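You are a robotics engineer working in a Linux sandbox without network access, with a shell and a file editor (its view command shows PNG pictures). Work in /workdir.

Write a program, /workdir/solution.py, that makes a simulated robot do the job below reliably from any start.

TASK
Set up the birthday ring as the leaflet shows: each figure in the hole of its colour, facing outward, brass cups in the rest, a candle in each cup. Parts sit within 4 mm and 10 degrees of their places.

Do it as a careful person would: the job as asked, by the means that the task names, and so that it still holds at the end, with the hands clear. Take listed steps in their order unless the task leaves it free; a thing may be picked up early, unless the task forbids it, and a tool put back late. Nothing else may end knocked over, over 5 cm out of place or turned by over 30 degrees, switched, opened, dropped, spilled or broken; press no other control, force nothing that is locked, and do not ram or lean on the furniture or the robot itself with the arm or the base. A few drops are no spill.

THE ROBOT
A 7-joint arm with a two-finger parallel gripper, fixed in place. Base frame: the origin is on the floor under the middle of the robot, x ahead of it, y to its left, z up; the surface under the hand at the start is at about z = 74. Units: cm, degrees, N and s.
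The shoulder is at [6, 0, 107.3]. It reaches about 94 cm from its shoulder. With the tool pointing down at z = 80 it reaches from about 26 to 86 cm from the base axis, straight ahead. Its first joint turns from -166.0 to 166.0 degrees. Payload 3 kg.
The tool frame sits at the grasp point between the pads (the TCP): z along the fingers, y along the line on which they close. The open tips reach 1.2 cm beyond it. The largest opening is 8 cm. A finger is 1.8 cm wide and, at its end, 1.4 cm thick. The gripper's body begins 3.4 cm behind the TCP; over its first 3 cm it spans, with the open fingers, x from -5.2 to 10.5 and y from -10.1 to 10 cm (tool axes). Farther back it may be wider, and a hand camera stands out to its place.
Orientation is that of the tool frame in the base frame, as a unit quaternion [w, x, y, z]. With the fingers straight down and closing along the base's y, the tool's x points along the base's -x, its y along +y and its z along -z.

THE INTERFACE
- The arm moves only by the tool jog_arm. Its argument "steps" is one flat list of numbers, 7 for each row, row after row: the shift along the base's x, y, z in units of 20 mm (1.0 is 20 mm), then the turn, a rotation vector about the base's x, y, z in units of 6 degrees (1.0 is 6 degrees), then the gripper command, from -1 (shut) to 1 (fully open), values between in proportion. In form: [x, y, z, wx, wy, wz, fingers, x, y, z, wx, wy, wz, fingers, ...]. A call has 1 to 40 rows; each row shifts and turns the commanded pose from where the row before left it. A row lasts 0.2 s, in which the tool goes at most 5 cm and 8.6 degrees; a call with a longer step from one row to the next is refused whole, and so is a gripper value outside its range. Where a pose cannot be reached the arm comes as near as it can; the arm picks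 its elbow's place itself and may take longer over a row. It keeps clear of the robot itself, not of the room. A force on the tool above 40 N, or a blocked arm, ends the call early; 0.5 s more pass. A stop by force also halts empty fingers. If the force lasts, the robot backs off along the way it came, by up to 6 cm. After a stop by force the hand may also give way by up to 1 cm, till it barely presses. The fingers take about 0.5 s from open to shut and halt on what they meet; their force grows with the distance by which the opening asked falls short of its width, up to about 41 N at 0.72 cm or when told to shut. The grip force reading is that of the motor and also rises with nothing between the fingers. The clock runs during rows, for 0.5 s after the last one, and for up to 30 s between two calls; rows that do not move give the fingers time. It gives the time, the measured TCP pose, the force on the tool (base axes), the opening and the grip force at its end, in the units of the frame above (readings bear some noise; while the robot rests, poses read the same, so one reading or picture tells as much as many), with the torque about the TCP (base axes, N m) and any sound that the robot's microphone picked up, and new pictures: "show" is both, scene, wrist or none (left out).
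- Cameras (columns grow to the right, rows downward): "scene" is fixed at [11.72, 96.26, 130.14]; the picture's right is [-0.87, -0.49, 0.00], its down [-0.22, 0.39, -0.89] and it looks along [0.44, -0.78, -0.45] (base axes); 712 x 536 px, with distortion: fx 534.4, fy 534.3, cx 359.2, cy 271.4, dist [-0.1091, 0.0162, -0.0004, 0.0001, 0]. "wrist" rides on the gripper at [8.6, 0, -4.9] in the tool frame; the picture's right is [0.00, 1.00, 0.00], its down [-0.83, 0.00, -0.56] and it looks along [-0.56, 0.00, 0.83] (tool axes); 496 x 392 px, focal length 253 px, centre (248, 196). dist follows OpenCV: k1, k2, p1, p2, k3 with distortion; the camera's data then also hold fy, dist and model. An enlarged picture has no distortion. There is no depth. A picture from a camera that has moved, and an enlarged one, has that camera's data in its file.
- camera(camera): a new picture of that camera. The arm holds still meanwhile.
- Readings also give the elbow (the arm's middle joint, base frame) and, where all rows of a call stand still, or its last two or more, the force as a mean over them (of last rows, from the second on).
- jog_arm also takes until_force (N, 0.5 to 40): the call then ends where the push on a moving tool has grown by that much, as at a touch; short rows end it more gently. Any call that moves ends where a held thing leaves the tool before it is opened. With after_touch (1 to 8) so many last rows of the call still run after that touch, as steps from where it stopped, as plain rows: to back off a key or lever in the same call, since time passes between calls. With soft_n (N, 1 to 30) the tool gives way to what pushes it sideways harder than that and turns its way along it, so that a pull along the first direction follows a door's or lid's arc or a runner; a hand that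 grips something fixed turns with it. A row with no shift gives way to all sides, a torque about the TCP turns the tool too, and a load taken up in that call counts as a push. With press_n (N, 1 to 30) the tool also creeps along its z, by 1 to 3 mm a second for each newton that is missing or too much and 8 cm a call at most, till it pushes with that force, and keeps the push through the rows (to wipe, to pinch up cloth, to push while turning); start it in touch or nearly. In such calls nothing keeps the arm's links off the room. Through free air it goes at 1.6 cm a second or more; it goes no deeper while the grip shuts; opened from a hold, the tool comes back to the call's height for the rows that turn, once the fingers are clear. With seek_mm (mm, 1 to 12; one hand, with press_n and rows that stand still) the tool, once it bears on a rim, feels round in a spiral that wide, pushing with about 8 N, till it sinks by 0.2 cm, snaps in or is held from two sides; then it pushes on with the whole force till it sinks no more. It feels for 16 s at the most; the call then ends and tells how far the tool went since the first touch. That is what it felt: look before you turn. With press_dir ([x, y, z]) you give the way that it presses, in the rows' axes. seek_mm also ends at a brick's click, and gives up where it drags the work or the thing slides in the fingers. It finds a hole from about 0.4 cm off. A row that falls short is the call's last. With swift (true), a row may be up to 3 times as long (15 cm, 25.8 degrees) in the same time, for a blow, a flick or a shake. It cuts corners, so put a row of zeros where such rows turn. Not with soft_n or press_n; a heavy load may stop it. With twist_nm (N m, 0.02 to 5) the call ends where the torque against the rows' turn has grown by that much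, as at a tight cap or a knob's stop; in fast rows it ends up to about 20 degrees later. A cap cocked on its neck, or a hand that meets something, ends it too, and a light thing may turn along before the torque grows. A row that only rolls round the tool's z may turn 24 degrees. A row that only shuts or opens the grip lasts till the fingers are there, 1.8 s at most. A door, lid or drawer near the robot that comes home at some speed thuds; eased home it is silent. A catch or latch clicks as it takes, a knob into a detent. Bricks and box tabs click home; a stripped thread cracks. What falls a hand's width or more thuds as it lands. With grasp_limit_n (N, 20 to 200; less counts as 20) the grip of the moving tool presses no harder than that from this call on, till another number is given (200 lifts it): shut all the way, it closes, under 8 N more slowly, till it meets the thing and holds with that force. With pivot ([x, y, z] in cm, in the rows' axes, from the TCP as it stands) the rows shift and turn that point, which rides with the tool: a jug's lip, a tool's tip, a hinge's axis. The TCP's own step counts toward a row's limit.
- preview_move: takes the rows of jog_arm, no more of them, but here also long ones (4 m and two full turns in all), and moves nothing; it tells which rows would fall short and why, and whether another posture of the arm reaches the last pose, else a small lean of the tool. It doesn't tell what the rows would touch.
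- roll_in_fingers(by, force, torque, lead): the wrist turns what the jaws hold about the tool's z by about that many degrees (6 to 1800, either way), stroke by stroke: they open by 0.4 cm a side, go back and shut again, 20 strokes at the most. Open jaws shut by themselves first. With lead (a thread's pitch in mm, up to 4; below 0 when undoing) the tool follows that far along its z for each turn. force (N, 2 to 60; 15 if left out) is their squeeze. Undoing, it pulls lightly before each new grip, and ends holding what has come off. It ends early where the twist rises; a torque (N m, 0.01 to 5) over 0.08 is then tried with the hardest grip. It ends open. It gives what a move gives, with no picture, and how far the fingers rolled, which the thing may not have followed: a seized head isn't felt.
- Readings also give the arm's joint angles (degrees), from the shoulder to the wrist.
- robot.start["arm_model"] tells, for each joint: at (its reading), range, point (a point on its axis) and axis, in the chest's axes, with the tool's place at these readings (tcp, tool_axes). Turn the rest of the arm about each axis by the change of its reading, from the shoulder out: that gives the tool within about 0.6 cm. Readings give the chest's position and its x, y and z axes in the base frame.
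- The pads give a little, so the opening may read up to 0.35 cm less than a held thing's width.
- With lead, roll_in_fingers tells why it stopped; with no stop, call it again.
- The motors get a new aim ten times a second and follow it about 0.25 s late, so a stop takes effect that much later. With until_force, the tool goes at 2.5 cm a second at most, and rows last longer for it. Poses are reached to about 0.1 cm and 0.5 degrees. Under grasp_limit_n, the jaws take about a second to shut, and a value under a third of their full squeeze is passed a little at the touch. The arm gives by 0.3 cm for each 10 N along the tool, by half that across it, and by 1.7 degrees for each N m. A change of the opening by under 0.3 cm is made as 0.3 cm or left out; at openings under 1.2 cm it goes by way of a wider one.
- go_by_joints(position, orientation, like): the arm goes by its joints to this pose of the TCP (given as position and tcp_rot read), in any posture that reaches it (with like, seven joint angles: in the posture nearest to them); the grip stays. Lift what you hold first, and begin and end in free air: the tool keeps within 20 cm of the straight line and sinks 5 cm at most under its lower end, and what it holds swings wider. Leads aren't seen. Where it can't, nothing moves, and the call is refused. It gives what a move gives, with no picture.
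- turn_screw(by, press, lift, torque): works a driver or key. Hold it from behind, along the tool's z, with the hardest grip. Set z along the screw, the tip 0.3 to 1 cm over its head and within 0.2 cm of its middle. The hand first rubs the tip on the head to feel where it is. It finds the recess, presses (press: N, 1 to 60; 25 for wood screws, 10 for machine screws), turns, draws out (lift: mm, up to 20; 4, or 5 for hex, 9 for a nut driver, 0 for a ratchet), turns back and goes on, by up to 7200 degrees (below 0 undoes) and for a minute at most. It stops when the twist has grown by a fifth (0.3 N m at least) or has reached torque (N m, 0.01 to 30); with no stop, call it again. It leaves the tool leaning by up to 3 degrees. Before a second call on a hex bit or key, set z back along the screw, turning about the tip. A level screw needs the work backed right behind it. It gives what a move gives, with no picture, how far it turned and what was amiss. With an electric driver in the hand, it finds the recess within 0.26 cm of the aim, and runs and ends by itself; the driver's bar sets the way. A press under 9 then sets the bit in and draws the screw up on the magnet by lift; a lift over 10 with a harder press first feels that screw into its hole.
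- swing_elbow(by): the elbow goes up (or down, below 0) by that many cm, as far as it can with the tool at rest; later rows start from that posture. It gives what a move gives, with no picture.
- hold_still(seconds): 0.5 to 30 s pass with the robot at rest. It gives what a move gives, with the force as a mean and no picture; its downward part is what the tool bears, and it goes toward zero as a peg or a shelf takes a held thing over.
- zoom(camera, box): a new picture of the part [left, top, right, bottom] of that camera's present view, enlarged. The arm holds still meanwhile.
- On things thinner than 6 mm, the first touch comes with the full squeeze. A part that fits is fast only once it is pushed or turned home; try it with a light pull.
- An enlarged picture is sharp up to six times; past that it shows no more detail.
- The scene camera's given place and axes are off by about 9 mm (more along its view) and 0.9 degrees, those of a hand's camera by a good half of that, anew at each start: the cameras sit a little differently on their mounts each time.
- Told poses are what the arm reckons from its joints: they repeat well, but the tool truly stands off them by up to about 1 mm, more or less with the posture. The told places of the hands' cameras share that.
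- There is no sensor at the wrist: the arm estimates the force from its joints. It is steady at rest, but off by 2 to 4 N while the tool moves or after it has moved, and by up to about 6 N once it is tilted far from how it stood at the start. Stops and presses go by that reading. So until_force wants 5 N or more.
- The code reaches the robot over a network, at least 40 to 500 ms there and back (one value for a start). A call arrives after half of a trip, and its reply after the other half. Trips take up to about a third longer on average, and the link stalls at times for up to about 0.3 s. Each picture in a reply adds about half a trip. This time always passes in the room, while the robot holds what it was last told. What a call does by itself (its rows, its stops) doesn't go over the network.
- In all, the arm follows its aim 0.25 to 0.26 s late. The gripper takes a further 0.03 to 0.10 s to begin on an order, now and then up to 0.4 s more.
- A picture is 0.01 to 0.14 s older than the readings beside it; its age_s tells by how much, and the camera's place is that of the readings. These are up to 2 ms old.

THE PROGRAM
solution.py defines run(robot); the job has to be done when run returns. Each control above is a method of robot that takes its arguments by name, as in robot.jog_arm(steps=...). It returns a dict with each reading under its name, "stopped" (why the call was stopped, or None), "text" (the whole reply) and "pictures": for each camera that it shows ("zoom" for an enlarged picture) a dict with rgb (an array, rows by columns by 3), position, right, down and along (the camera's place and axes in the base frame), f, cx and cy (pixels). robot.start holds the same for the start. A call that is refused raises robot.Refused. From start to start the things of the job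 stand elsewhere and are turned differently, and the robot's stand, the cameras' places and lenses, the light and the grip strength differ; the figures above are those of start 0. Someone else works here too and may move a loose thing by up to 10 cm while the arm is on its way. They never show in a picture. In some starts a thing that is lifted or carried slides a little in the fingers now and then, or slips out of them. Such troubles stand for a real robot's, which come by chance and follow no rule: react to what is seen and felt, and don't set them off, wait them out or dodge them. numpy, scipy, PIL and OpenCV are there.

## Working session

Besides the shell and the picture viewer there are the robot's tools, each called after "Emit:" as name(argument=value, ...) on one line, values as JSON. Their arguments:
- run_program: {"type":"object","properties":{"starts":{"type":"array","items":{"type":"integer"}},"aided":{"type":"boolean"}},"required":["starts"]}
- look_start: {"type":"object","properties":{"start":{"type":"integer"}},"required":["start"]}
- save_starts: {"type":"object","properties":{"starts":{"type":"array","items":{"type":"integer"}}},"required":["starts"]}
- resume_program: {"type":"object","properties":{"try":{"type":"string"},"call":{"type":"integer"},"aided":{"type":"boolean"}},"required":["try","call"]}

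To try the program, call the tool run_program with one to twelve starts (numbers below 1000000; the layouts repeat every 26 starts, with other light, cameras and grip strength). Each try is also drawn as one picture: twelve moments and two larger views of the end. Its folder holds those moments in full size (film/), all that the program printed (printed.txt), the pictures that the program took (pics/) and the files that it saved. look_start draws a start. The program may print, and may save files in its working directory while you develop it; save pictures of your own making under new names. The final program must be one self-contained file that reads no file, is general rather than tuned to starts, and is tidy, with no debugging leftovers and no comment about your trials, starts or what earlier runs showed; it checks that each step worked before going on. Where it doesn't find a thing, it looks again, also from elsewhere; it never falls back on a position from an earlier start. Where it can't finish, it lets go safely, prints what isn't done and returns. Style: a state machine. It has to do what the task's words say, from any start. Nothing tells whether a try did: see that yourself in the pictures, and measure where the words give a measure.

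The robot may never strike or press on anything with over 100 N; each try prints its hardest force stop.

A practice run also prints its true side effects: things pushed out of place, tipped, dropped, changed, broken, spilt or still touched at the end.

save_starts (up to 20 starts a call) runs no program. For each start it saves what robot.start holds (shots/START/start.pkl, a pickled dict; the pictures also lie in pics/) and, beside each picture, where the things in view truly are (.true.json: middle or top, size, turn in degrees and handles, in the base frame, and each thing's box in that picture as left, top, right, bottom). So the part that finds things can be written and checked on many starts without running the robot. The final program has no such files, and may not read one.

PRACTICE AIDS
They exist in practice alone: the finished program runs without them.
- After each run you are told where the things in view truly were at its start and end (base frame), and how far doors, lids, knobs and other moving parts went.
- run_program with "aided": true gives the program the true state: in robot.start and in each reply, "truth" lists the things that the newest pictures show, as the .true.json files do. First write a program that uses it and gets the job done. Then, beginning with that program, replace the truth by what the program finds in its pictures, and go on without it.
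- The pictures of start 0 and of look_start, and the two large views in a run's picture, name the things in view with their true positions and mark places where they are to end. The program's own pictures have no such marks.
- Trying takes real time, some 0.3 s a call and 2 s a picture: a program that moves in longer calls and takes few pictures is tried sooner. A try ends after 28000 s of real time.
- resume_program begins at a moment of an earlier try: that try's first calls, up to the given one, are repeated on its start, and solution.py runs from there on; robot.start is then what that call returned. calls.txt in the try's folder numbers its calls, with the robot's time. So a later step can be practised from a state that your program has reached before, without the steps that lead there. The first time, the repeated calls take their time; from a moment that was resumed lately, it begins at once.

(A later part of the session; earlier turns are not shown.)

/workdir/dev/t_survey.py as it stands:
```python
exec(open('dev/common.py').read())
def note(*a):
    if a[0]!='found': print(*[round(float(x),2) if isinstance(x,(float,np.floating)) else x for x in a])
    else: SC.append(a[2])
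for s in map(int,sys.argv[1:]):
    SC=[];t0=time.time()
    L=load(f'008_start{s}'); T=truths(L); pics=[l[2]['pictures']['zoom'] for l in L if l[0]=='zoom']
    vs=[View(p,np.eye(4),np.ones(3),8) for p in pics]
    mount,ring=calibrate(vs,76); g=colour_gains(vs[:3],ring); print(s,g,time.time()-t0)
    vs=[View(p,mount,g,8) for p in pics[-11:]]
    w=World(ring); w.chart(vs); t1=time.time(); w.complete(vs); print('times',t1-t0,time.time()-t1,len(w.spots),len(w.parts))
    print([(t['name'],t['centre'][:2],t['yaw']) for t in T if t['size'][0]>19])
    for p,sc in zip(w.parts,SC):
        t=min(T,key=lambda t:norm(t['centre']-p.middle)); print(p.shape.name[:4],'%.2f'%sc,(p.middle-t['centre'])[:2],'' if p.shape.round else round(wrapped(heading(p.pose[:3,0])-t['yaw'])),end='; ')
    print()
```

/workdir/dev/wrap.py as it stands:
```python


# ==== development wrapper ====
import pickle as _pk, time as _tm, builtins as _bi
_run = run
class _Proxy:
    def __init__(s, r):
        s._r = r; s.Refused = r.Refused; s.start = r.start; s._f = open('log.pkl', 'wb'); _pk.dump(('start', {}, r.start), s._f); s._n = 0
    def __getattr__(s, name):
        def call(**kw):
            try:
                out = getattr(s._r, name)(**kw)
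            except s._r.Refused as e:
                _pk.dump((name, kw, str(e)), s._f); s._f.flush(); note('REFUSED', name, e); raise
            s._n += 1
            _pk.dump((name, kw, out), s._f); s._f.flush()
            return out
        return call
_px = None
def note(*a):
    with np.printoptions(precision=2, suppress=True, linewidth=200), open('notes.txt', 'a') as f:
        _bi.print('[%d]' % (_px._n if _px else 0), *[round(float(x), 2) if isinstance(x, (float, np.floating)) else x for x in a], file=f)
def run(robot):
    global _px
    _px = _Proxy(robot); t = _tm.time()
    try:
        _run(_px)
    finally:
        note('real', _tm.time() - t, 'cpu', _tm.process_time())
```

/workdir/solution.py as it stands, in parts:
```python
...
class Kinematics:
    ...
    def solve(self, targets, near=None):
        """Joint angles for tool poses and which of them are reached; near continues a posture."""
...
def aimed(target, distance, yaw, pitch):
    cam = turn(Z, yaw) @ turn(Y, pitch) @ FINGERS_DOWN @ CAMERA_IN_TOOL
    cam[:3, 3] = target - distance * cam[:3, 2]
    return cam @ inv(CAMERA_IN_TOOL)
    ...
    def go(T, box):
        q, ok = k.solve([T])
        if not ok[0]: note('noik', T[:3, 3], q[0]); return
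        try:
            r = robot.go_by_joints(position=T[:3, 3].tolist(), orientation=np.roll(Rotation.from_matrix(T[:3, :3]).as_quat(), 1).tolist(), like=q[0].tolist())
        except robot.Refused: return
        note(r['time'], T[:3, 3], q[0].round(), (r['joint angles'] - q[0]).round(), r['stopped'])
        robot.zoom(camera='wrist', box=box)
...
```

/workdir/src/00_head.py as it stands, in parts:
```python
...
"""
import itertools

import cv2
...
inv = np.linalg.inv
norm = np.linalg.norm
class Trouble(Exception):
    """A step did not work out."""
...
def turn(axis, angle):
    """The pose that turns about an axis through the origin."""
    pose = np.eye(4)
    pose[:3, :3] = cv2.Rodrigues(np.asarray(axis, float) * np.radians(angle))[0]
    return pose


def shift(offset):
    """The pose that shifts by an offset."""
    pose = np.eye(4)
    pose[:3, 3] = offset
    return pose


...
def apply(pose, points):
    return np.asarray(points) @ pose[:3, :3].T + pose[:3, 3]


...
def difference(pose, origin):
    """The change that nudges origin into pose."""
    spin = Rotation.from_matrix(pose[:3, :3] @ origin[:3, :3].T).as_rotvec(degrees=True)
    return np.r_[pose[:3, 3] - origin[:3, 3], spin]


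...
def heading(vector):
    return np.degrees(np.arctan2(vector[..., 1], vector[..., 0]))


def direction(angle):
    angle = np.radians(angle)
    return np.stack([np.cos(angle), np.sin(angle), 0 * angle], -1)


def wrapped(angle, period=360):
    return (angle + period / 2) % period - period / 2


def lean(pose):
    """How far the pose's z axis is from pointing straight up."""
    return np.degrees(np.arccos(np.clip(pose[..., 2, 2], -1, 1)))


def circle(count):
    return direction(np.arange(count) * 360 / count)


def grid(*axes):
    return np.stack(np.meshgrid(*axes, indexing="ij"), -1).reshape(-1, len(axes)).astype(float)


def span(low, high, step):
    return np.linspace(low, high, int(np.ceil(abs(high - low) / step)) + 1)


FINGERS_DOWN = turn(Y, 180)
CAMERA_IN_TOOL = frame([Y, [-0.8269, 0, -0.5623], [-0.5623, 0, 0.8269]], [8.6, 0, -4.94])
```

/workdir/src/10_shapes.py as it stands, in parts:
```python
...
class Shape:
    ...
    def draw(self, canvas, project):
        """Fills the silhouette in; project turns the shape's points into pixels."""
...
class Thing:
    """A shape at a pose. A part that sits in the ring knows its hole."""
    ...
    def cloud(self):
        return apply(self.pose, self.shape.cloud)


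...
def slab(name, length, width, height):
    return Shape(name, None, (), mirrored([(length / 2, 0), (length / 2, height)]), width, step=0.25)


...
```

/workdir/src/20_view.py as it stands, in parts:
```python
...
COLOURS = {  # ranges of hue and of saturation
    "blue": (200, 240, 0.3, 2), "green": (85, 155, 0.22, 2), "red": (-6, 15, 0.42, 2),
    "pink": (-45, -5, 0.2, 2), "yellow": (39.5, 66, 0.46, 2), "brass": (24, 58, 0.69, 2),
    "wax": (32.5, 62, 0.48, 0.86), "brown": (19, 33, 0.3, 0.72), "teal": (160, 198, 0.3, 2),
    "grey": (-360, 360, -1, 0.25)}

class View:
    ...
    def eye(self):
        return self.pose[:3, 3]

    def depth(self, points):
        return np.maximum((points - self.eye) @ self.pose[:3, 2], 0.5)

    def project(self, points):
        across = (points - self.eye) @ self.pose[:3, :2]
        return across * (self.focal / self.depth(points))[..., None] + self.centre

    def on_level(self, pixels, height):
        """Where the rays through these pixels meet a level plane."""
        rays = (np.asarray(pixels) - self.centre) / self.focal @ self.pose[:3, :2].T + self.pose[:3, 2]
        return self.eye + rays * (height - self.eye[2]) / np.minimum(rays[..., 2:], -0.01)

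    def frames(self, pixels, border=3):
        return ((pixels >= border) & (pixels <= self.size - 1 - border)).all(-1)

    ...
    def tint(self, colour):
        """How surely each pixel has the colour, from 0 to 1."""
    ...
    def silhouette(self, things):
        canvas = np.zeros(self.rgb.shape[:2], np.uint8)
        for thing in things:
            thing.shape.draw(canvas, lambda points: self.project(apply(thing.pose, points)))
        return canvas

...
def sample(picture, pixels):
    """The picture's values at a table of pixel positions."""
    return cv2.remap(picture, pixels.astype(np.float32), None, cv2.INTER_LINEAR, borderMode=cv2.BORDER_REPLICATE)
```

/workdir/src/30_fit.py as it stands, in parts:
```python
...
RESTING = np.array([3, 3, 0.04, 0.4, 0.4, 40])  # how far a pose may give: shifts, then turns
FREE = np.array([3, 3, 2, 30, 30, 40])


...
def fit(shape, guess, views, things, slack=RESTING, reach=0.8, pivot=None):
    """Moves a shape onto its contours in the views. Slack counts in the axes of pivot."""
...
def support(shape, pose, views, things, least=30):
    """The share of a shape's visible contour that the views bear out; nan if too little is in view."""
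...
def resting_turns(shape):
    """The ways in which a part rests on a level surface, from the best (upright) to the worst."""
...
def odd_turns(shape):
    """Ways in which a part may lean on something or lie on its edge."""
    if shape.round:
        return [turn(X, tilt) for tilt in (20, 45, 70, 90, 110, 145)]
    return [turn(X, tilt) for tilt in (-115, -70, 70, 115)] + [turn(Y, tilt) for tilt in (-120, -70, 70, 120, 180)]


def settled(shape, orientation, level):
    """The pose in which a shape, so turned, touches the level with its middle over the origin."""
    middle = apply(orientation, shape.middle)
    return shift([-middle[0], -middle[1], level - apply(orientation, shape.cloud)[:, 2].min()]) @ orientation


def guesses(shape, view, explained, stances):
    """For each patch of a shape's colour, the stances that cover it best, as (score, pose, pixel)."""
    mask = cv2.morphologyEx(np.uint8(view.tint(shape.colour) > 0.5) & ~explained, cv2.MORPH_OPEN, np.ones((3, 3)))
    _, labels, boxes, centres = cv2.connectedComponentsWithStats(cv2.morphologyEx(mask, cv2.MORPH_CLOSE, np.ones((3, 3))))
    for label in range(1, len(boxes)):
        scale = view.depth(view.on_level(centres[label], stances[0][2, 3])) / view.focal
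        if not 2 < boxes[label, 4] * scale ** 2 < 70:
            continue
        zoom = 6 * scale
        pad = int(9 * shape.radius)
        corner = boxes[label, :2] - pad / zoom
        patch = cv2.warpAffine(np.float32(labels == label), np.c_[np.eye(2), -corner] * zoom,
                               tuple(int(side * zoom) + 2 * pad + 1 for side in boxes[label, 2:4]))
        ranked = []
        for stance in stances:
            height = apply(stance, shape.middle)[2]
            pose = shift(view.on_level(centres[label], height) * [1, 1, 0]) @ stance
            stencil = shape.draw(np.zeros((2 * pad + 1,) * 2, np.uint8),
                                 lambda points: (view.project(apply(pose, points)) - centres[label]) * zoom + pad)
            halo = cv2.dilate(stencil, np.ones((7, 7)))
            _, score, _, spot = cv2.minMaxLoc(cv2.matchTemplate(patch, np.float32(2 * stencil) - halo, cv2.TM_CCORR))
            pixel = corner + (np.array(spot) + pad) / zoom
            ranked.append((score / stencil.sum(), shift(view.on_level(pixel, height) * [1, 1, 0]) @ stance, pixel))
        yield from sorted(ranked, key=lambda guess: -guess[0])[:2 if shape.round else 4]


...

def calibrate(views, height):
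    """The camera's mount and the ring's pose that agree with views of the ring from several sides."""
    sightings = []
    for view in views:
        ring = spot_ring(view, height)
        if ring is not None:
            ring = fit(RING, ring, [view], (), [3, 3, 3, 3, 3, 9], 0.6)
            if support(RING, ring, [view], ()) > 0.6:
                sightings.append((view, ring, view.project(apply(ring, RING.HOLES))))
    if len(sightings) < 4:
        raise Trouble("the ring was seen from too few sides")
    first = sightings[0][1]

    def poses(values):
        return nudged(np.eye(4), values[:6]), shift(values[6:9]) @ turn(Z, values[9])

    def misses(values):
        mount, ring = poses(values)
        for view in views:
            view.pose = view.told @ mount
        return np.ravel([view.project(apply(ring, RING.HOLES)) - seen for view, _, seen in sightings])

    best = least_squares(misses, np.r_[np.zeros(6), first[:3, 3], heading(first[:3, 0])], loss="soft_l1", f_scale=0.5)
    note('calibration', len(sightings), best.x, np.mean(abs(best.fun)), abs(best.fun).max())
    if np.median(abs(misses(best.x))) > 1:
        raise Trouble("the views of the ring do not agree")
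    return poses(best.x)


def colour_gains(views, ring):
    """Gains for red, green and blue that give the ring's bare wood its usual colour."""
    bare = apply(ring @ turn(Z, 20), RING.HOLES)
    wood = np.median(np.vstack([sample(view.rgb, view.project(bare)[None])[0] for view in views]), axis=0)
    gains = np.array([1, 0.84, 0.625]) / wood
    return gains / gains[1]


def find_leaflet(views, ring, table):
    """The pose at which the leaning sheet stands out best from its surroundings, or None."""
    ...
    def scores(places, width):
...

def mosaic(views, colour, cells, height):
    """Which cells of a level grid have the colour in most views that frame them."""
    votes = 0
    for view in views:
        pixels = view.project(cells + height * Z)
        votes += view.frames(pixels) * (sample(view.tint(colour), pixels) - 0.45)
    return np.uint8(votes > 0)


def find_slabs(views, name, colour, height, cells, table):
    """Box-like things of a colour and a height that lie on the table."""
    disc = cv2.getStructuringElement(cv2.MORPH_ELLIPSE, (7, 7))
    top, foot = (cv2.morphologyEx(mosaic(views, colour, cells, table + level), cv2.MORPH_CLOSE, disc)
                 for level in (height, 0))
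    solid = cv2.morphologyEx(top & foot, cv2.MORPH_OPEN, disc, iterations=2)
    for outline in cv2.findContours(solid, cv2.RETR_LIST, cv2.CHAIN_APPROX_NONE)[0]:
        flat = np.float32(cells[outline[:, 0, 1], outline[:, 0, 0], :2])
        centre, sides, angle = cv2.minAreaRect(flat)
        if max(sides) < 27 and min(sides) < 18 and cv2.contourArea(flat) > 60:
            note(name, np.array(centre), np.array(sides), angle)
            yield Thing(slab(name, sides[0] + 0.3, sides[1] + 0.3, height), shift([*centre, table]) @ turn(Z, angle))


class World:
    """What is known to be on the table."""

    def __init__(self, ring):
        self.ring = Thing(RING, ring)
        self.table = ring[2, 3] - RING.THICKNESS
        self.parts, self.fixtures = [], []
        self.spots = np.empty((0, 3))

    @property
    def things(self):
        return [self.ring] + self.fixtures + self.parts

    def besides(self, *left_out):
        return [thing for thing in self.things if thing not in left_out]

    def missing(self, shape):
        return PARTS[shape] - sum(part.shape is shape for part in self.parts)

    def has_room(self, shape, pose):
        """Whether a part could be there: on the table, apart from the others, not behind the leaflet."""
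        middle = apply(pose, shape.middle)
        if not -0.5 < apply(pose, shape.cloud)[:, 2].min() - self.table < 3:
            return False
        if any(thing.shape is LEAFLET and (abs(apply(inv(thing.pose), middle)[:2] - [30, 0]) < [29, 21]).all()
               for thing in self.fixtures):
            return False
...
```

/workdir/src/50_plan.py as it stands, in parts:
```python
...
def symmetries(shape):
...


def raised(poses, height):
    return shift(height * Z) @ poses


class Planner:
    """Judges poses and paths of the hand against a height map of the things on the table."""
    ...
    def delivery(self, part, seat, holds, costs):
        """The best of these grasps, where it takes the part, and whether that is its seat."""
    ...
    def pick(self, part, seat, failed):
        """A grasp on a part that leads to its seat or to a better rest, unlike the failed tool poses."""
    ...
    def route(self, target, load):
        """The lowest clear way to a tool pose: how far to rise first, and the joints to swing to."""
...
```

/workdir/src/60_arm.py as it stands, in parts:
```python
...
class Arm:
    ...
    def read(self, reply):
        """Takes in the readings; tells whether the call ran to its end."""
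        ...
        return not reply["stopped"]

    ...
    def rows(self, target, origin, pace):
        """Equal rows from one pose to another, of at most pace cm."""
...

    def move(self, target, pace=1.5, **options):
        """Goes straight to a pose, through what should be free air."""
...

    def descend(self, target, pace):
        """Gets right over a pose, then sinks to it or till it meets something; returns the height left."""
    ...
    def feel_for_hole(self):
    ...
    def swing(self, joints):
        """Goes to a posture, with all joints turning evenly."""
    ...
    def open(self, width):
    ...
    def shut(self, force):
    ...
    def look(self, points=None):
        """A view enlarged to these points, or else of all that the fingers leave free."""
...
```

View /workdir/tmp/a.png

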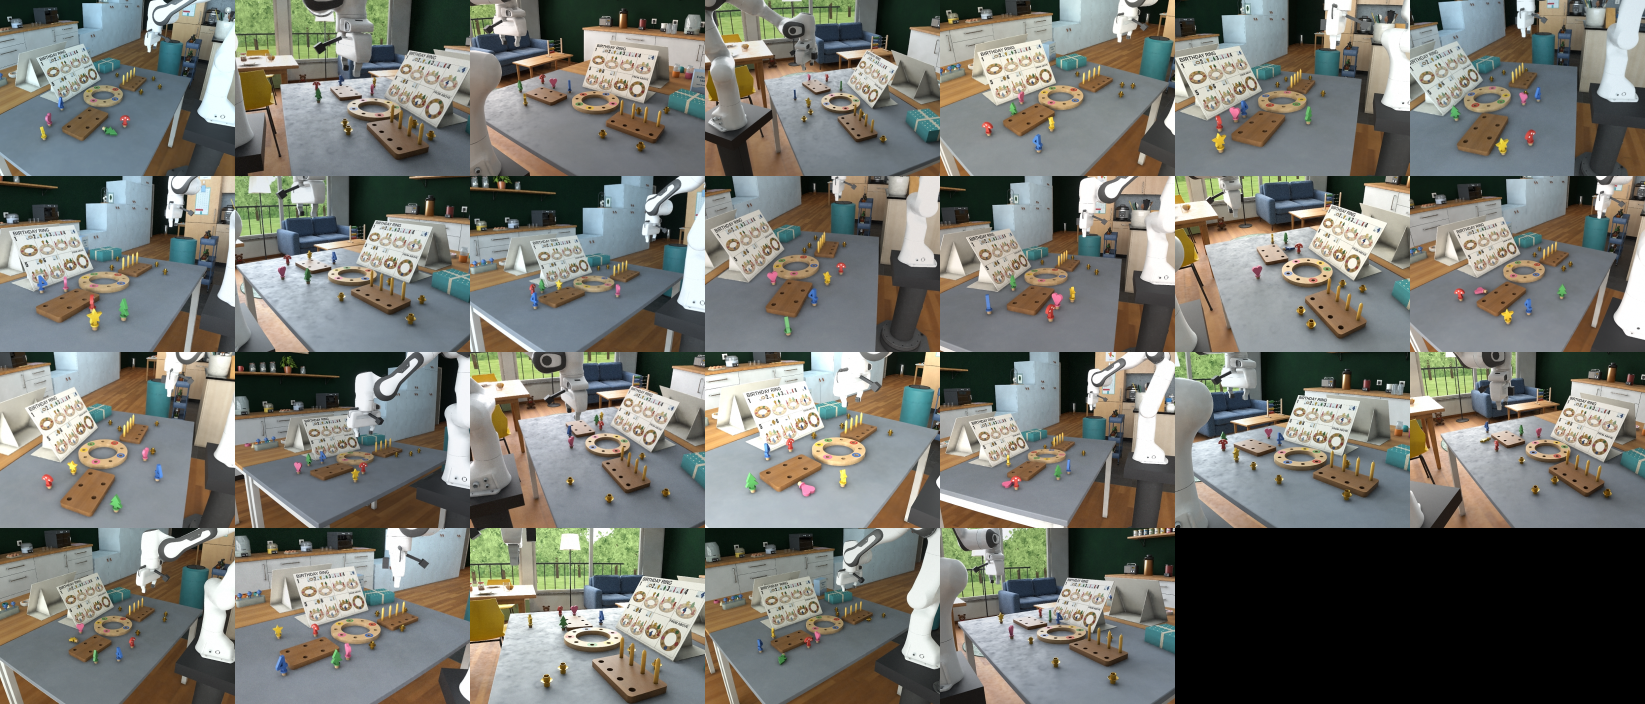

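```bash
cd /workdir && python3 - <<'E'
import re
def sub(f,a,b):
    s=open(f).read(); assert s.count(a)==1,(f,a,s.count(a)); open(f,'w').write(s.replace(a,b))
sub('src/00_head.py','import itertools\n','import collections\nimport functools\nimport itertools\n')
sub('src/00_head.py','''FINGERS_DOWN =''','''def disc(radius):
    return cv2.getStructuringElement(cv2.MORPH_ELLIPSE, (2 * round(radius) + 1,) * 2)


FINGERS_DOWN =''')
sub('src/20_view.py','''    "grey": (-360''','''    "wood": (22, 52, 0.24, 0.54), "grey": (-360''')
s=open('src/30_fit.py').read()
head=s[:s.index('def guesses(')]
leaf=s[s.index('def colour_gains('):s.index('def mosaic(')]
cal=s[s.index('def calibrate('):s.index('def colour_gains(')]
cal=cal.replace('''        ring = spot_ring(view, height)
        if ring is not None:
            ring = fit(RING, ring, [view], (), [3, 3, 3, 3, 3, 9], 0.6)
            if support(RING, ring, [view], ()) > 0.6:
                sightings.append((view, ring, view.project(apply(ring, RING.HOLES))))
''','''        ring = spot_ring([view], height)
        if ring is not None:
            ring = fit(RING, ring, [view], (), [3, 3, 3, 3, 3, 9], 0.8)
            if support(RING, ring, [view], ()) > 0.6:
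                sightings.append((view, ring, view.project(apply(ring, RING.HOLES))))
''')
head=head.replace('''FREE = np.array([3, 3, 2, 30, 30, 40])
''','''LEVEL = np.array([3, 3, 0.08, 0.01, 0.01, 5])
FREE = np.array([3, 3, 2, 30, 30, 40])
''')
new=head+'''def guesses(shape, view, world, families):
    """For each unexplained patch of a shape's colour, the stances that cover it best, with scores."""
    unexplained = ~cv2.dilate(view.silhouette(world.parts), disc(2))
    mask = cv2.morphologyEx(np.uint8(view.tint(shape.colour) > 0.5) & unexplained, cv2.MORPH_OPEN, np.ones((3, 3)))
    _, labels, boxes, centres = cv2.connectedComponentsWithStats(cv2.morphologyEx(mask, cv2.MORPH_CLOSE, np.ones((3, 3))))
    for label in range(1, len(boxes)):
        place = view.on_level(centres[label], families[0][0][2, 3] + 1.5)
        scale = view.depth(place) / view.focal
        if not (2 < boxes[label, 4] * scale ** 2 < 70 and world.on_table(place, 6)):
            continue
        zoom = 6 * scale
        pad = int(9 * shape.radius)
        corner = boxes[label, :2] - pad / zoom
        patch = cv2.warpAffine(np.float32(labels == label), np.c_[np.eye(2), -corner] * zoom,
                               tuple(int(side * zoom) + 2 * pad + 1 for side in boxes[label, 2:4]))

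        def match(stance):
            height = apply(stance, shape.middle)[2]
            pose = shift(view.on_level(centres[label], height) * [1, 1, 0]) @ stance
            stencil = shape.draw(np.zeros((2 * pad + 1,) * 2, np.uint8),
                                 lambda points: (view.project(apply(pose, points)) - centres[label]) * zoom + pad)
            halo = cv2.dilate(stencil, np.ones((7, 7)))
            _, score, _, spot = cv2.minMaxLoc(cv2.matchTemplate(patch, np.float32(2 * stencil) - halo, cv2.TM_CCORR))
            pixel = corner + (np.array(spot) + pad) / zoom
            return score / stencil.sum(), shift(view.on_level(pixel, height) * [1, 1, 0]) @ stance

        ranked = [best_first(map(match, stances))[:1 if shape.round else 2] for stances in families]
        yield from ranked[0] + best_first(itertools.chain(*ranked[1:]))[:4]


def best_first(scored):
    return sorted(scored, key=lambda entry: -entry[0])


def search(shape, views, world, odd):
    """Looks for the missing parts of a shape, and adds them to the world."""
    families = []
    for orientation in resting_turns(shape) + odd_turns(shape) * odd:
        upright = abs(orientation[2, 2]) > 0.999
        level = world.table + (1 if odd else BLOCK_FLOOR * (shape is CANDLE and upright))
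        full = 360 if not upright or shape is NUMBER else 1 if shape.round else 180
        families.append([settled(shape, turn(Z, yaw) @ orientation, level) for yaw in range(0, full, 18)])
    tried, results = [], []
    for score, pose in best_first(guess for view in views for guess in guesses(shape, view, world, families)):
        middle = apply(pose, shape.middle)
        alike = sum(norm(apply(other, shape.middle) - middle) < 2.5 and other[:3, 2] @ pose[:3, 2] > 0.9 for other in tried)
        if score > 0.3 and alike < (3 if shape.round else 6) and len(tried) < 70 and world.has_room(shape, pose):
            tried.append(pose)
            for _ in range(1 + odd):
                pose = fit(shape, pose, views, world.things, FREE if odd else RESTING, 1.4 if odd else 0.8)
            results.append((np.nan_to_num(support(shape, pose, views, world.things)), pose))
    for score, pose in best_first(results):
        if world.missing(shape) and score > (0.66 if odd else 0.72) and world.has_room(shape, pose):
            note('found', shape.name, score, apply(pose, shape.middle), lean(pose), heading(pose[:3, 0]), odd)
            world.parts.append(Thing(shape, pose))
        elif world.has_room(shape, pose) and score > 0.55: note('  passed', shape.name, score, apply(pose, shape.middle), lean(pose))


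def cells_around(point):
    """A level grid of points, half a cm apart."""
    side = span(-70, 70, 0.5)
    return grid(side, side, [0]).reshape(len(side), -1, 3) + point * [1, 1, 0]


def mosaic(views, colour, cells, height):
    """Which cells of a level grid have the colour in most views that frame them."""
    votes = 0
    for view in views:
        pixels = view.project(cells + height * Z)
        votes += view.frames(pixels) * (sample(view.tint(colour), pixels) - 0.45)
    return np.uint8(votes > 0)


def spot_ring(views, height):
    """The ring's rough pose from its wood and the pattern of its coloured holes, or None."""
    cells = cells_around(np.mean([view.on_level(view.size / 2, height) for view in views], axis=0))

    def coverage(colour, inner, outer):
        side = span(-outer, outer, 0.5)
        band = np.float32(abs(np.hypot(*np.meshgrid(side, side)) - (inner + outer) / 2) < (outer - inner) / 2)
        return cv2.filter2D(np.float32(mosaic(views, colour, cells, height)), -1, band / band.sum())

    wood = coverage("wood", RING.INNER, RING.OUTER) - coverage("wood", 0, RING.INNER - 1)
    marks = [(hole, coverage(colour, 1, 2)) for hole, colour in zip(RING.HOLES, RING.COLOURS) if colour]
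    best, most = None, 3.2
    for yaw in range(0, 360, 2):
        total = 2 * wood + sum(np.roll(mark, np.round(apply(turn(Z, yaw), -2 * hole)[:2]).astype(int), (0, 1))
                               for hole, mark in marks)
        if total.max() > most:
            best, most = shift(cells.reshape(-1, 3)[total.argmax()] + height * Z) @ turn(Z, yaw), total.max()
    note('spot', most)
    return best


'''+cal+leaf+'''def find_slabs(views, name, colour, height, cells, table):
    """Box-like things of a colour and a height that lie on the table."""
    top, foot = (cv2.morphologyEx(mosaic(views, colour, cells, table + level), cv2.MORPH_CLOSE, disc(3))
                 for level in (height, 0))
    solid = cv2.morphologyEx(top & foot, cv2.MORPH_OPEN, disc(3), iterations=2)
    for outline in cv2.findContours(solid, cv2.RETR_LIST, cv2.CHAIN_APPROX_NONE)[0]:
        flat = np.float32(cells[outline[:, 0, 1], outline[:, 0, 0], :2])
        centre, sides, angle = cv2.minAreaRect(flat)
        if max(sides) < 27 and min(sides) < 18 and cv2.contourArea(flat) > 60:
            note(name, np.array(centre), np.array(sides), angle)
            yield Thing(slab(name, sides[0] + 0.3, sides[1] + 0.3, height), shift([*centre, table]) @ turn(Z, angle))


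class World:
    """What is known to be on the table."""

    def __init__(self, ring):
        self.ring = Thing(RING, ring)
        self.table = ring[2, 3] - RING.THICKNESS
        self.parts, self.fixtures = [], []
        self.border = np.float32((self.ring.middle + 70 * circle(12))[:, :2])
        self.spots = np.empty((0, 3))

    @property
    def things(self):
        return [self.ring] + self.fixtures + self.parts

    def besides(self, left_out):
        return [thing for thing in self.things if thing is not left_out]

    def missing(self, shape):
        return PARTS[shape] - sum(part.shape is shape for part in self.parts)

    def filled(self, shape, hole):
        return any(part.shape is shape and part.hole == hole for part in self.parts)

    def seat(self, shape, hole):
        """The pose of a part that sits at a hole and faces outward."""
        bottom = RING.HOLES[hole] + (CUP_FLOOR * (shape is CANDLE) - PEG) * Z
        return self.ring.pose @ shift(bottom) @ turn(Z, heading(bottom) + 90)

    def move_ring(self, pose):
        change = pose @ inv(self.ring.pose)
        for thing in [self.ring] + [part for part in self.parts if part.hole is not None]:
            thing.pose = change @ thing.pose

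    def on_table(self, point, margin):
        return cv2.pointPolygonTest(self.border, point[:2].tolist(), True) > -margin

    def has_room(self, shape, pose):
        """Whether a part could be there: on the table, apart from the others, not behind the leaflet."""
        middle = apply(pose, shape.middle)
        if not (self.on_table(middle, 2) and -0.5 < apply(pose, shape.cloud)[:, 2].min() - self.table < 4):
            return False
        if any(thing.shape is LEAFLET and (abs(apply(inv(thing.pose), middle)[:2] - [30, 0]) < [29, 21]).all()
               for thing in self.fixtures):
            return False
        return all(norm(part.middle - middle) > 2 for part in self.parts)

    def chart(self, views):
        """Finds the table's border and spots well inside it, the leaflet, the blocks and the present."""
        cells = cells_around(self.ring.middle)
        _, labels, boxes, _ = cv2.connectedComponentsWithStats(cv2.erode(mosaic(views, "grey", cells, self.table), disc(1)))
        if len(boxes) > 1:
            bare = labels == 1 + boxes[1:, 4].argmax()
            self.border = cv2.convexHull(np.float32(cells[bare][:, :2]))
            room = cv2.distanceTransform(np.uint8(bare), cv2.DIST_L2, 3) / 2
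            self.spots = cells[::10, ::10][room[::10, ::10] > 7]
        leaflet = find_leaflet(views, self.ring.pose, self.table)
        slabs = [*find_slabs(views, "block", "brown", 2.05, cells, self.table),
                 *find_slabs(views, "present", "teal", 7.1, cells, self.table)]
        self.fixtures = [thing for thing in slabs if self.on_table(thing.middle, 0)]
        if leaflet is not None:
            self.fixtures.append(Thing(LEAFLET, leaflet))

    def track_ring(self, views):
        """Follows the ring in the views; tells whether the last one bears it out."""
        things = self.besides(self.ring)
        pose = fit(RING, self.ring.pose, views, things, LEVEL, 0.4)
        score = support(RING, pose, views[-1:], things, 15)
        note('ring', score, difference(pose, self.ring.pose))
        if score > 0.6:
            self.move_ring(pose)
        return score > 0.6

    def update(self, views):
        """Finds the ring anew, forgets the parts that are gone, and searches for all that are missing."""
        if support(RING, self.ring.pose, views, self.besides(self.ring), 100) < 0.65:
            pose = spot_ring(views, self.ring.pose[2, 3])
            pose = fit(RING, self.ring.pose if pose is None else pose, views, (), LEVEL)
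            note('ring anew', support(RING, pose, views, ()), difference(pose, self.ring.pose))
            if support(RING, pose, views, ()) > 0.5:
                self.move_ring(pose)
        for part in list(self.parts):
            others = self.besides(part)
            pose = fit(part.shape, part.pose, views, others, RESTING, 0.3)
            score = support(part.shape, pose, views, others, 60)
            if score < (0.62 if part.hole is None else 0.45):
                note('gone', part.shape.name, part.middle, score)
                self.parts.remove(part)
            elif score > 0.72 and part.hole is None:
                part.pose = pose
        for odd, shape in itertools.product((False, True), PARTS):
            if self.missing(shape):
                search(shape, views, self, odd)
'''
open('src/30_fit.py','w').write(new)
E
cat > src/70_job.py <<'E'
# ---------------------------------------------------------------------------------- the job

TABLE = 74  # roughly, until the ring has been measured
STEPS = ([(shape, RING.COLOURS.index(shape.colour)) for shape in FIGURES]
         + [(shape, hole) for shape in (CUP, CANDLE) for hole, colour in enumerate(RING.COLOURS) if not colour])
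ATTEMPTS = 8


def around(*clouds, margin):
    """Points that enclose the clouds with a margin."""
    return (np.vstack(clouds)[::5, None] + margin * np.vstack([np.eye(3), -np.eye(3)])).reshape(-1, 3)


def misfit(shape, pose, seat):
    """How far a part is from a seat: as a distance, and as an angle that ignores its symmetries."""
    relative = inv(seat) @ pose
    twist = 0 if shape.round else wrapped(heading(relative[:3, 0]), 360 if shape is NUMBER else 180)
    return norm(apply(relative, shape.middle[2] * Z) - shape.middle[2] * Z), np.hypot(lean(relative), twist)


class Job:
    """The state machine. Each state is a method that returns the next one; Trouble leads to recover."""

    def __init__(self, robot):
        self.robot, self.arm, self.world = robot, Arm(robot), None
        self.focus = None  # where to look first for what is missing
        self.step = self.part = self.grasp = self.goal = None
        self.direct = False  # whether the goal is the part's seat, rather than a rest on the table
        self.counts, self.failed_grips = collections.Counter(), []

    def run(self):
        state = self.find_ring
        while state:
            note('--', state.__name__, self.step and (self.step[0].name, self.step[1]))
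            try:
                state = state()
            except (Trouble, self.robot.Refused) as trouble:
                print(f"{state.__name__}: {trouble}")
                note('TROUBLE', trouble)
                state = self.recover if self.count("troubles") < 40 else self.finish

    # ---- helpers

    def count(self, what):
        self.counts[what] += 1
        return self.counts[what]

    def bearing(self, point):
        return heading(point - self.arm.kinematics.shoulder)

    def on_table(self, distance, bearing):
        return self.arm.kinematics.shoulder * [1, 1, 0] + distance * direction(bearing) + TABLE * Z

    def open_steps(self):
        return [step for step in STEPS if not (self.world and self.world.filled(*step))]

    def travel(self, target):
        """Rises, swings over everything on the table and sinks to a tool pose."""
        arm = self.arm
        held = self.part if arm.gripping else None
        load = apply(inv(self.grasp.pose), held.shape.cloud[::3]) if held else np.empty((0, 3))
        world = self.world or World(shift(self.on_table(66, 0) + RING.THICKNESS * Z))
        rise, joints = Planner(arm, world, held).route(target, load)
        if rise > 0.3:
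            arm.move(raised(arm.pose, rise))
        arm.swing(joints)
        if arm.pose[2, 3] - target[2, 3] > 0.3:
            arm.move(target, until_force=12)

    def tour(self, tools):
        """Views from those of the tool poses that the arm can get to."""
        views = []
        for tool in itertools.compress(tools, self.arm.kinematics.solve(tools)[1]):
            try:
                self.travel(tool)
            except self.robot.Refused:
                continue
            views.append(self.arm.look())
        return views

    def circle_round(self, point, distance):
        """Views of a point from three sides."""
        tools = []
        for side in (-70, 0, 70):
            options = [aimed(point, distance, self.bearing(point) + side * share, pitch)
                       for share, pitch in ((1, 20), (0.7, 10), (0.5, 0), (0.35, -10))]
            tools += list(itertools.compress(options, self.arm.kinematics.solve(options)[1]))[:1]
        return self.tour(tools)

    def seat(self):
        return self.world.seat(*self.step)

    def measure_hold(self, view):
        """Updates the grasp from a view of the part in the fingers."""
        shape, pivot = self.part.shape, view.tool @ PAD_MIDDLE
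        guess = view.tool @ inv(self.grasp.pose)
        pose = fit(shape, guess, [view], (), [0.15, 0.1, 0.1, 2, 3, 2], 0.3, pivot)
        score = np.nan_to_num(support(shape, pose, [view], ()))
        for slide, angle in itertools.product((0, 0.8, -0.6, 1.6), (0, -15, 15, -35, 35)):
            if score > 0.8:
                break
            start = raised(pivot @ turn(Y, angle) @ inv(pivot) @ guess, -slide)
            other = fit(shape, start, [view], (), [1, 0.1, 1, 4, 20, 4], 0.8, pivot)
            other_score = support(shape, other, [view], ())
            if other_score > score + 0.04:
                pose, score = other, other_score
        note('hold', score, difference(inv(pivot) @ pose, inv(pivot) @ guess))
        if score < 0.45:
            raise Trouble(f"the {shape.name} cannot be made out in the fingers")
        self.part.pose, self.grasp = pose, self.grasp._replace(pose=inv(pose) @ view.tool)

    def forget_part(self):
        self.focus = self.part.middle * [1, 1, 0] + self.world.table * Z
        self.world.parts.remove(self.part)
        self.part = None

    # ---- states

    def find_ring(self):
        if self.count("find ring") > 3:
            return self.finish
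        first = self.bearing(self.arm.pose[:3, 3])
        for distance, bearing in itertools.product((68, 50, 85), (0, 35, -35, 70, -70, 105, -105)):
            for view in self.tour([aimed(self.on_table(distance, first + bearing), 46, first + bearing, 5)]):
                ring = spot_ring([view], TABLE + RING.THICKNESS)
                if ring is not None:
                    self.focus = ring[:3, 3]
                    return self.calibrate
        raise Trouble("the ring is not in sight")

    def calibrate(self):
        bearing, distance = self.bearing(self.focus), 30 + 3 * self.counts["find ring"]
        sides = ((0, -20), (-55, -5), (-85, 20), (0, 30), (85, 20), (55, -5))
        views = self.tour([aimed(self.focus + 4 * direction(bearing + yaw), distance, bearing + yaw, pitch)
                           for yaw, pitch in sides])
        self.arm.mount, ring = calibrate(views, self.focus[2])
        self.arm.gains, self.world = colour_gains(views, ring), World(ring)
        return self.survey

    def survey(self):
        """Looks over the whole table, from other places each time."""
        again = self.count("survey") - 1
        bearing = self.bearing(self.world.ring.middle) + (0, 7, -7)[again % 3]
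        spread, pitch = (1, 0) if again % 2 == 0 else (1.3, 10)
        sights = [(80, angle, 44, 0) for angle in span(45 * spread, -45 * spread, 18)]
        sights += [(54 - pitch, angle, 40, 10) for angle in span(-48 * spread, 48 * spread, 24)]
        views = self.tour([aimed(self.on_table(reach, bearing + angle), distance, bearing + angle, tilt + pitch)
                           for reach, angle, distance, tilt in sights])
        self.world.chart(views)
        self.world.update(views)
        return self.choose

    def look_around(self):
        self.world.update(self.circle_round(self.focus, 36))
        return self.survey if self.step and self.world.missing(self.step[0]) else self.choose

    def choose(self):
        """Picks the next step, a part for it and a grasp."""
        world = self.world
        for part, (shape, hole) in itertools.product(world.parts, self.open_steps()):
            if part.shape is shape and np.less(misfit(shape, part.pose, world.seat(shape, hole)), (0.3, 7)).all():
                part.hole = hole
        steps = [(shape, hole) for shape, hole in self.open_steps()
                 if self.counts[shape, hole] < ATTEMPTS and (shape is not CANDLE or world.filled(CUP, hole))]
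        if not steps:
            return self.review
        self.step, self.part = steps[0], None
        self.count(self.step)
        loose = [part for part in world.parts if part.shape is self.step[0] and part.hole is None]
        if not loose:
            return self.survey
        loose.sort(key=lambda part: (self.counts[part] // 3, norm(part.middle - world.ring.middle)))
        self.part = part = loose[0]
        self.count(part)
        if part.shape.round and 1 < lean(part.pose) < 179:  # rolled so that its x axis is level
            part.pose = part.pose @ turn(Z, heading(part.pose[2]) - 90)
        self.grasp, part.pose = Planner(self.arm, world, part).pick(part, self.seat(), self.failed_grips)
        note('plan', part.middle, lean(part.pose), self.grasp[1:], 'tilt', 180 - lean(part.pose @ self.grasp.pose), 180 - lean(self.grasp.pose))
        return self.approach

    def approach(self):
        """Brings the open fingers over the part and measures it from there."""
        arm, part = self.arm, self.part
        tool = part.pose @ self.grasp.pose
        over = raised(tool, part.cloud[:, 2].max() + 2.8 - tool[2, 3])
        self.travel(raised(over, 1.5))
        arm.open(self.grasp.opening)
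        arm.move(over, until_force=12)
        view, others = arm.look(around(part.cloud, margin=1.5)), self.world.besides(part)
        pose = fit(part.shape, part.pose, [view], others)
        score = support(part.shape, pose, [view], others)
        note('pre', score, difference(pose, part.pose))
        if not score > 0.6:
            raise Trouble(f"the {part.shape.name} is not as it was seen before")
        change, part.pose = difference(pose @ self.grasp.pose, tool), pose
        return self.grip if norm(change[:3]) < 0.7 and norm(change[3:]) < 8 else self.choose

    def grip(self):
        arm, part = self.arm, self.part
        tool = part.pose @ self.grasp.pose
        self.failed_grips.append(tool)
        if arm.descend(tool, 0.45) > 0.4:
            raise Trouble(f"the hand met something on its way to the {part.shape.name}")
        note('at grip', difference(arm.pose, tool))
        hold = inv(arm.pose) @ part.pose
        arm.shut(20 if part.shape is CANDLE else 35)
        note('width', arm.opening, self.grasp.width)
        if not -0.5 < arm.opening - self.grasp.width < 0.3:
            arm.open(self.grasp.opening)
            raise Trouble(f"the fingers did not close squarely on the {part.shape.name}")
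        hold[1, 3] = inv(self.grasp.pose)[1, 3]
        self.grasp = self.grasp._replace(pose=inv(hold), opening=self.grasp.width + 1.4)
        self.counts["carry"] = 0
        arm.move(raised(arm.pose, 3), 0.6)
        return self.carry

    def carry(self):
        """Takes the part over its seat or, where it cannot go in like this, over a rest on the table."""
        arm, part = self.arm, self.part
        if self.count("carry") > 7:
            return self.let_go
        part.pose = arm.pose @ inv(self.grasp.pose)
        seat = self.seat() if self.counts["carry"] < 5 else None
        _, self.goal, self.direct = Planner(arm, self.world, part).delivery(part, seat, [self.grasp], np.zeros(1))
        note('goal', self.direct, self.goal[:3, 3], lean(self.goal), 180 - lean(self.goal @ self.grasp.pose))
        self.travel(raised(self.goal, 4.5) @ self.grasp.pose)
        return self.align

    def align(self):
        """Measures the part in the fingers and the ring, then again from just over the goal."""
        arm, world, part = self.arm, self.world, self.part
        on_ring = inv(world.ring.pose) @ self.goal
        wide = [arm.look()] if self.direct else []
        for attempt in range(4):
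            part.pose = arm.pose @ inv(self.grasp.pose)
            view = arm.look(around(part.cloud, apply(self.goal, PEG * Z + circle(20)), margin=1))
            self.measure_hold(view)
            if self.direct:
                if not world.track_ring(wide + [view] * (attempt > 0)):
                    raise Trouble("the ring is not where it was")
                self.goal = world.ring.pose @ on_ring
            over = raised(self.goal, 0.7 + PEG * self.direct)
            change = difference(over, part.pose)
            note('align', change)
            if norm(change[3:]) > 8:
                return self.carry
            if norm(change[:3]) < 0.3 and norm(change[3:]) < 1.5:
                break
            arm.move(over @ self.grasp.pose, 0.5, until_force=8)
        return self.insert if self.direct else self.put_down

    def insert(self):
        arm = self.arm
        tool = self.goal @ self.grasp.pose
        left = arm.descend(raised(tool, -0.4), 0.25)
        note('insert', left - 0.4, difference(arm.pose, tool))
        if left > 0.7 and arm.gripping:
            arm.feel_for_hole()
            note('seek', difference(arm.pose, tool))
        if not arm.gripping:
            raise Trouble(f"the {self.part.shape.name} left the fingers")
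        if abs(arm.pose[2, 3] - tool[2, 3] + 0.15) < 0.45:
            return self.release
        arm.move(raised(arm.pose, 3), 0.6)
        return self.carry

    def put_down(self):
        if self.arm.descend(raised(self.goal, -0.08) @ self.grasp.pose, 0.15) > 0.45:
            raise Trouble(f"the {self.part.shape.name} did not get down to the table")
        return self.release

    def release(self):
        arm, part = self.arm, self.part
        arm.open(self.grasp.opening)
        part.pose = self.goal
        arm.move(raised(arm.pose, part.cloud[:, 2].max() + 3.5 - arm.pose[2, 3]), 0.8)
        return self.check

    def check(self):
        """Makes sure that the part stands where it was let go."""
        world, part = self.world, self.part
        view, others = self.arm.look(around(part.cloud, margin=2.5)), world.besides(part)
        if self.direct:
            world.track_ring([view])
        part.pose = fit(part.shape, part.pose, [view], others, [1, 1, 0.04, 2, 2, 20], 0.4)
        score = support(part.shape, part.pose, [view], others)
        note('check', score, np.array(misfit(part.shape, part.pose, self.seat())))
        if not score > 0.6:
            raise Trouble(f"the {part.shape.name} did not stay where it was let go")
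        if self.direct:
            if np.greater(misfit(part.shape, part.pose, self.seat()), (0.3, 7)).any():
                raise Trouble(f"the {part.shape.name} does not sit well")
            part.hole, self.failed_grips = self.step[1], []
        self.part = None
        return self.choose

    def review(self):
        """Looks at the whole ring, and takes up again what has come undone."""
        before, self.step, self.part = self.open_steps(), None, None
        if self.count("review") > 3:
            return self.finish
        self.world.update(self.circle_round(self.world.ring.middle, 36))
        return self.finish if self.open_steps() == before else self.choose

    def let_go(self):
        """Lowers the part till it touches and opens the fingers."""
        arm = self.arm
        arm.descend(raised(arm.pose, self.world.table - arm.pose[2, 3]), 0.4)
        arm.open(arm.opening + 1.4)
        return self.recover

    def recover(self):
        """Backs off and finds out how things stand."""
        arm = self.arm
        if self.world is None:
            return self.find_ring
        self.focus = self.world.ring.middle
        if arm.fingers == -1 and self.part:
            self.part.pose = arm.pose @ inv(self.grasp.pose)
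        arm.jog(arm.rows(raised(arm.pose, max(0, self.world.table + 16 - arm.pose[2, 3])), arm.pose, 0.8))
        if arm.gripping:
            return self.carry
        if self.part:
            self.forget_part()
        arm.open(8)
        return self.look_around

    def finish(self):
        """Leaves the hand empty and clear, and tells what is not done."""
        arm = self.arm
        with contextlib.suppress(self.robot.Refused):
            if arm.gripping:
                self.let_go()
            arm.jog(arm.rows(raised(arm.pose, max(0, TABLE + 28 - arm.pose[2, 3])), arm.pose, 1.5))
        undone = [f"{shape.name} at hole {hole + 1}" for shape, hole in self.open_steps()]
        print("Not done: " + ", ".join(undone) if undone else "The ring is set up.")


def run(robot):
    Job(robot).run()
E
sed -i 's/^import functools/import contextlib\nimport functools/' src/00_head.py
cat > dev/build.sh <<'E'
#!/bin/bash
cd /workdir
python3 - "$@" <<'P'
import glob,sys,re
s='\n\n'.join(open(f).read() for f in sorted(glob.glob('src/*.py')))
if 'final' in sys.argv:
    s=''.join(l for l in s.splitlines(True) if not re.search(r'\bnote\(',l))
else:
    for a in sys.argv[1:]: s+='\n\n'+open(a).read()
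    s+=open('dev/wrap.py').read()
open('solution.py','w').write(s); compile(s,'solution.py','exec'); print(len(s.splitlines()),'lines')
P
E
chmod +x dev/build.sh; sed -i 's/w.complete(vs)/w.update(vs)/' dev/t_survey.py; python3 dev/t_survey.py 24 20 12 6 2>&1 | cut -c1-700
```

```text
spot 5.56
spot 5.6
spot 5.72
spot 3.2
spot 3.2
spot 4.03
spot 4.37
spot 3.2
spot 3.2
spot 3.2
spot 3.55
spot 5.33
spot 3.41
spot 3.2
calibration 8 [  -0.45    0.12   -0.48    0.13    0.17    0.07   64.02   13.5    76.14 -177.64] 0.14 0.48
24 [0.99 1.   1.02] 2.692456007003784
leaflet [80.64 22.25 -0.35] 0.23
block [64.27 80.25] [11.5  6.5] -0.0
block [60.27 42.25] [21.5 12.5] 90.0
block [ 57.77 -12.75] [22.5 12.5] 90.0
present [ 92.89 -28.72] [20.26 11.54] 74.05
  passed cup 0.65 [73.81 17.7  75.57] 117.54
  passed cup 0.56 [73.3  17.91 75.63] 179.97
  passed cup 0.56 [73.3  17.92 75.62] 179.96
  passed cup 0.56 [73.3  17.92 75.62] 179.96
  passed cup 0.56 [74.01 16.44 75.48] 64.33
times 4.029275894165039 20.39243197441101 60 13
[('birthday ring', [64.2, 13.4], -88.0), ('candle block', [57.9, -12.8], -87.0), ('leaflet', [90.3, 22.0], -90.0), ('figure block', [60.5, 42.0], -90.0), ('wrapped present', [94.5, -29.5], -101.0)]
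star 0.91 [-0.17  0.07] -180; tree 0.89 [-0.15  0.08] -1; hear 0.97 [-0.11  0.1 ] 0; toad 0.95 [-0.18  0.07] 0; numb 0.95 [-0.19  0.1 ] 0; cand 0.95 [-0.09  0.18] ; cand 0.93 [-0.15  0.15] ; cand 0.93 [-0.13  0.12] ; cand 0.92 [-0.18  0.16] ; cup 1.00 [-0.04  0.06] ; cup 0.94 [-0.1   0.17] ; cup 0.94 [-0.19  0.09] ; cup 0.90 [-0.17  0.09] ; 
spot 5.63
spot 5.45
spot 5.75
spot 5.62
spot 3.2
spot 3.2
spot 5.59
spot 5.32
spot 3.2
spot 3.2
spot 3.2
spot 3.2
spot 3.2
spot 3.2
spot 3.2
calibration 6 [  -0.04    0.24   -0.11   -0.42    0.24    0.15   49.05   61.73   76.19 -138.35] 0.17 0.71
20 [1.   1.   0.97] 1.8224821090698242
leaflet [64.18 69.36 43.66] 0.18
block [62.55 37.23] [12.02 22.63] 45.0
block [46.05 -0.27] [16. 19.] 90.0
block [22.68 73.11] [12.73 21.57] 45.0
block [-16.7   87.98] [11.5  8.5] 90.0
times 2.798863649368286 15.3162522315979 69 13
[('birthday ring', [49.1, 61.7], -48.0), ('figure block', [22.7, 73.2], -45.0), ('leaflet', [70.9, 75.7], -46.0), ('candle block', [62.6, 37.1], -45.0)]
star 0.84 [-0.07  0.04] 1; tree 0.93 [-0.03  0.07] 178; hear 1.00 [-0.05 -0.03] 1; toad 0.88 [-0.04  0.12] 179; numb 0.93 [0.03 0.09] -2; cand 0.87 [-0.    0.03] ; cand 0.85 [-0.1   0.06] ; cand 0.84 [-0.1   0.03] ; cand 0.83 [-0.08  0.06] ; cup 0.96 [-0.02  0.01] ; cup 0.84 [-0.05  0.06] ; cup 0.84 [-0.09  0.08] ; cup 0.78 [-0.03  0.07] ; 
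spot 5.28
spot 5.14
spot 5.57
spot 5.62
spot 3.2
spot 3.2
spot 5.15
spot 5.08
spot 3.2
spot 3.2
spot 3.2
spot 3.2
spot 3.71
spot 3.2
spot 3.2
calibration 7 [  0.31   0.25  -0.78  -0.38   0.05   0.13  66.68  19.2   76.23 174.79] 0.1 0.42
12 [1.01 1.   0.98] 2.303928852081299
leaflet [82.93 23.45 -1.31] 0.22
block [ 60.68 -10.05] [12.  22.5] -0.0
block [59.13 45.96] [21.83 13.78] 85.43
present [ 94.15 -24.29] [19.68 13.01] 79.7
times 3.5082335472106934 16.469568729400635 65 13
[('birthday ring', [66.7, 19.3], -95.0), ('figure block', [58.7, 46.1], -95.0), ('leaflet', [92.2, 23.3], -91.0), ('candle block', [60.5, -10.2], -90.0), ('wrapped present', [94.5, -24.5], -101.0)]
star 0.94 [0.01 0.06] 1; tree 0.97 [-0.02  0.01] -179; hear 0.99 [ 0.06 -0.03] 180; toad 0.90 [-0.    0.01] -179; numb 0.81 [-0.   -0.08] 0; cand 0.97 [ 0.07 -0.03] ; cand 0.96 [ 0.02 -0.03] ; cand 0.95 [-0.01 -0.03] ; cand 0.92 [ 0.05 -0.02] ; cup 1.00 [ 0.07 -0.08] ; cup 1.00 [ 0.08 -0.07] ; cup 0.91 [0.04 0.05] ; cup 0.85 [ 0.07 -0.  ] ; 
spot 6.02
spot 5.86
spot 5.49
spot 5.84
spot 3.2
spot 3.2
spot 5.93
spot 5.8
spot 3.2
spot 3.2
spot 3.2
spot 3.2
spot 3.65
spot 3.2
spot 3.2
calibration 7 [-0.64 -0.24 -0.31  0.22 -0.11 -0.12 71.43 21.02 76.2  -1.35] 0.11 0.38
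6 [1.03 1.   0.97] 2.1780083179473877
leaflet [85.93 19.4   0.15] 0.19
block [60.43 47.02] [21. 12.] 90.0
block [58.84 -7.07] [22.74 12.42] 85.6
present [ 93.76 -24.13] [20.74 12.85] 75.96
times 3.323624610900879 18.210033655166626 67 13
[('birthday ring', [71.5, 21.0], 89.0), ('candle block', [58.9, -7.1], -94.0), ('leaflet', [95.4, 19.5], -90.0), ('figure block', [60.5, 47.0], -90.0), ('wrapped present', [94.5, -24.5], -101.0)]
star 0.94 [-0.12  0.14] -179; tree 0.99 [-0.13  0.13] -2; hear 0.99 [-0.07  0.07] -180; toad 0.91 [-0.08  0.11] 0; numb 0.98 [-0.12  0.06] 0; cand 0.93 [-0.07  0.1 ] ; cand 0.92 [-0.14  0.06] ; cand 0.90 [-0.07  0.04] ; cand 0.86 [-0.13  0.03] ; cup 0.99 [-0.05  0.08] ; cup 0.97 [0.08 0.02] ; cup 0.97 [-0.07  0.07] ; cup 0.93 [-0.09 -0.02] ; 
```

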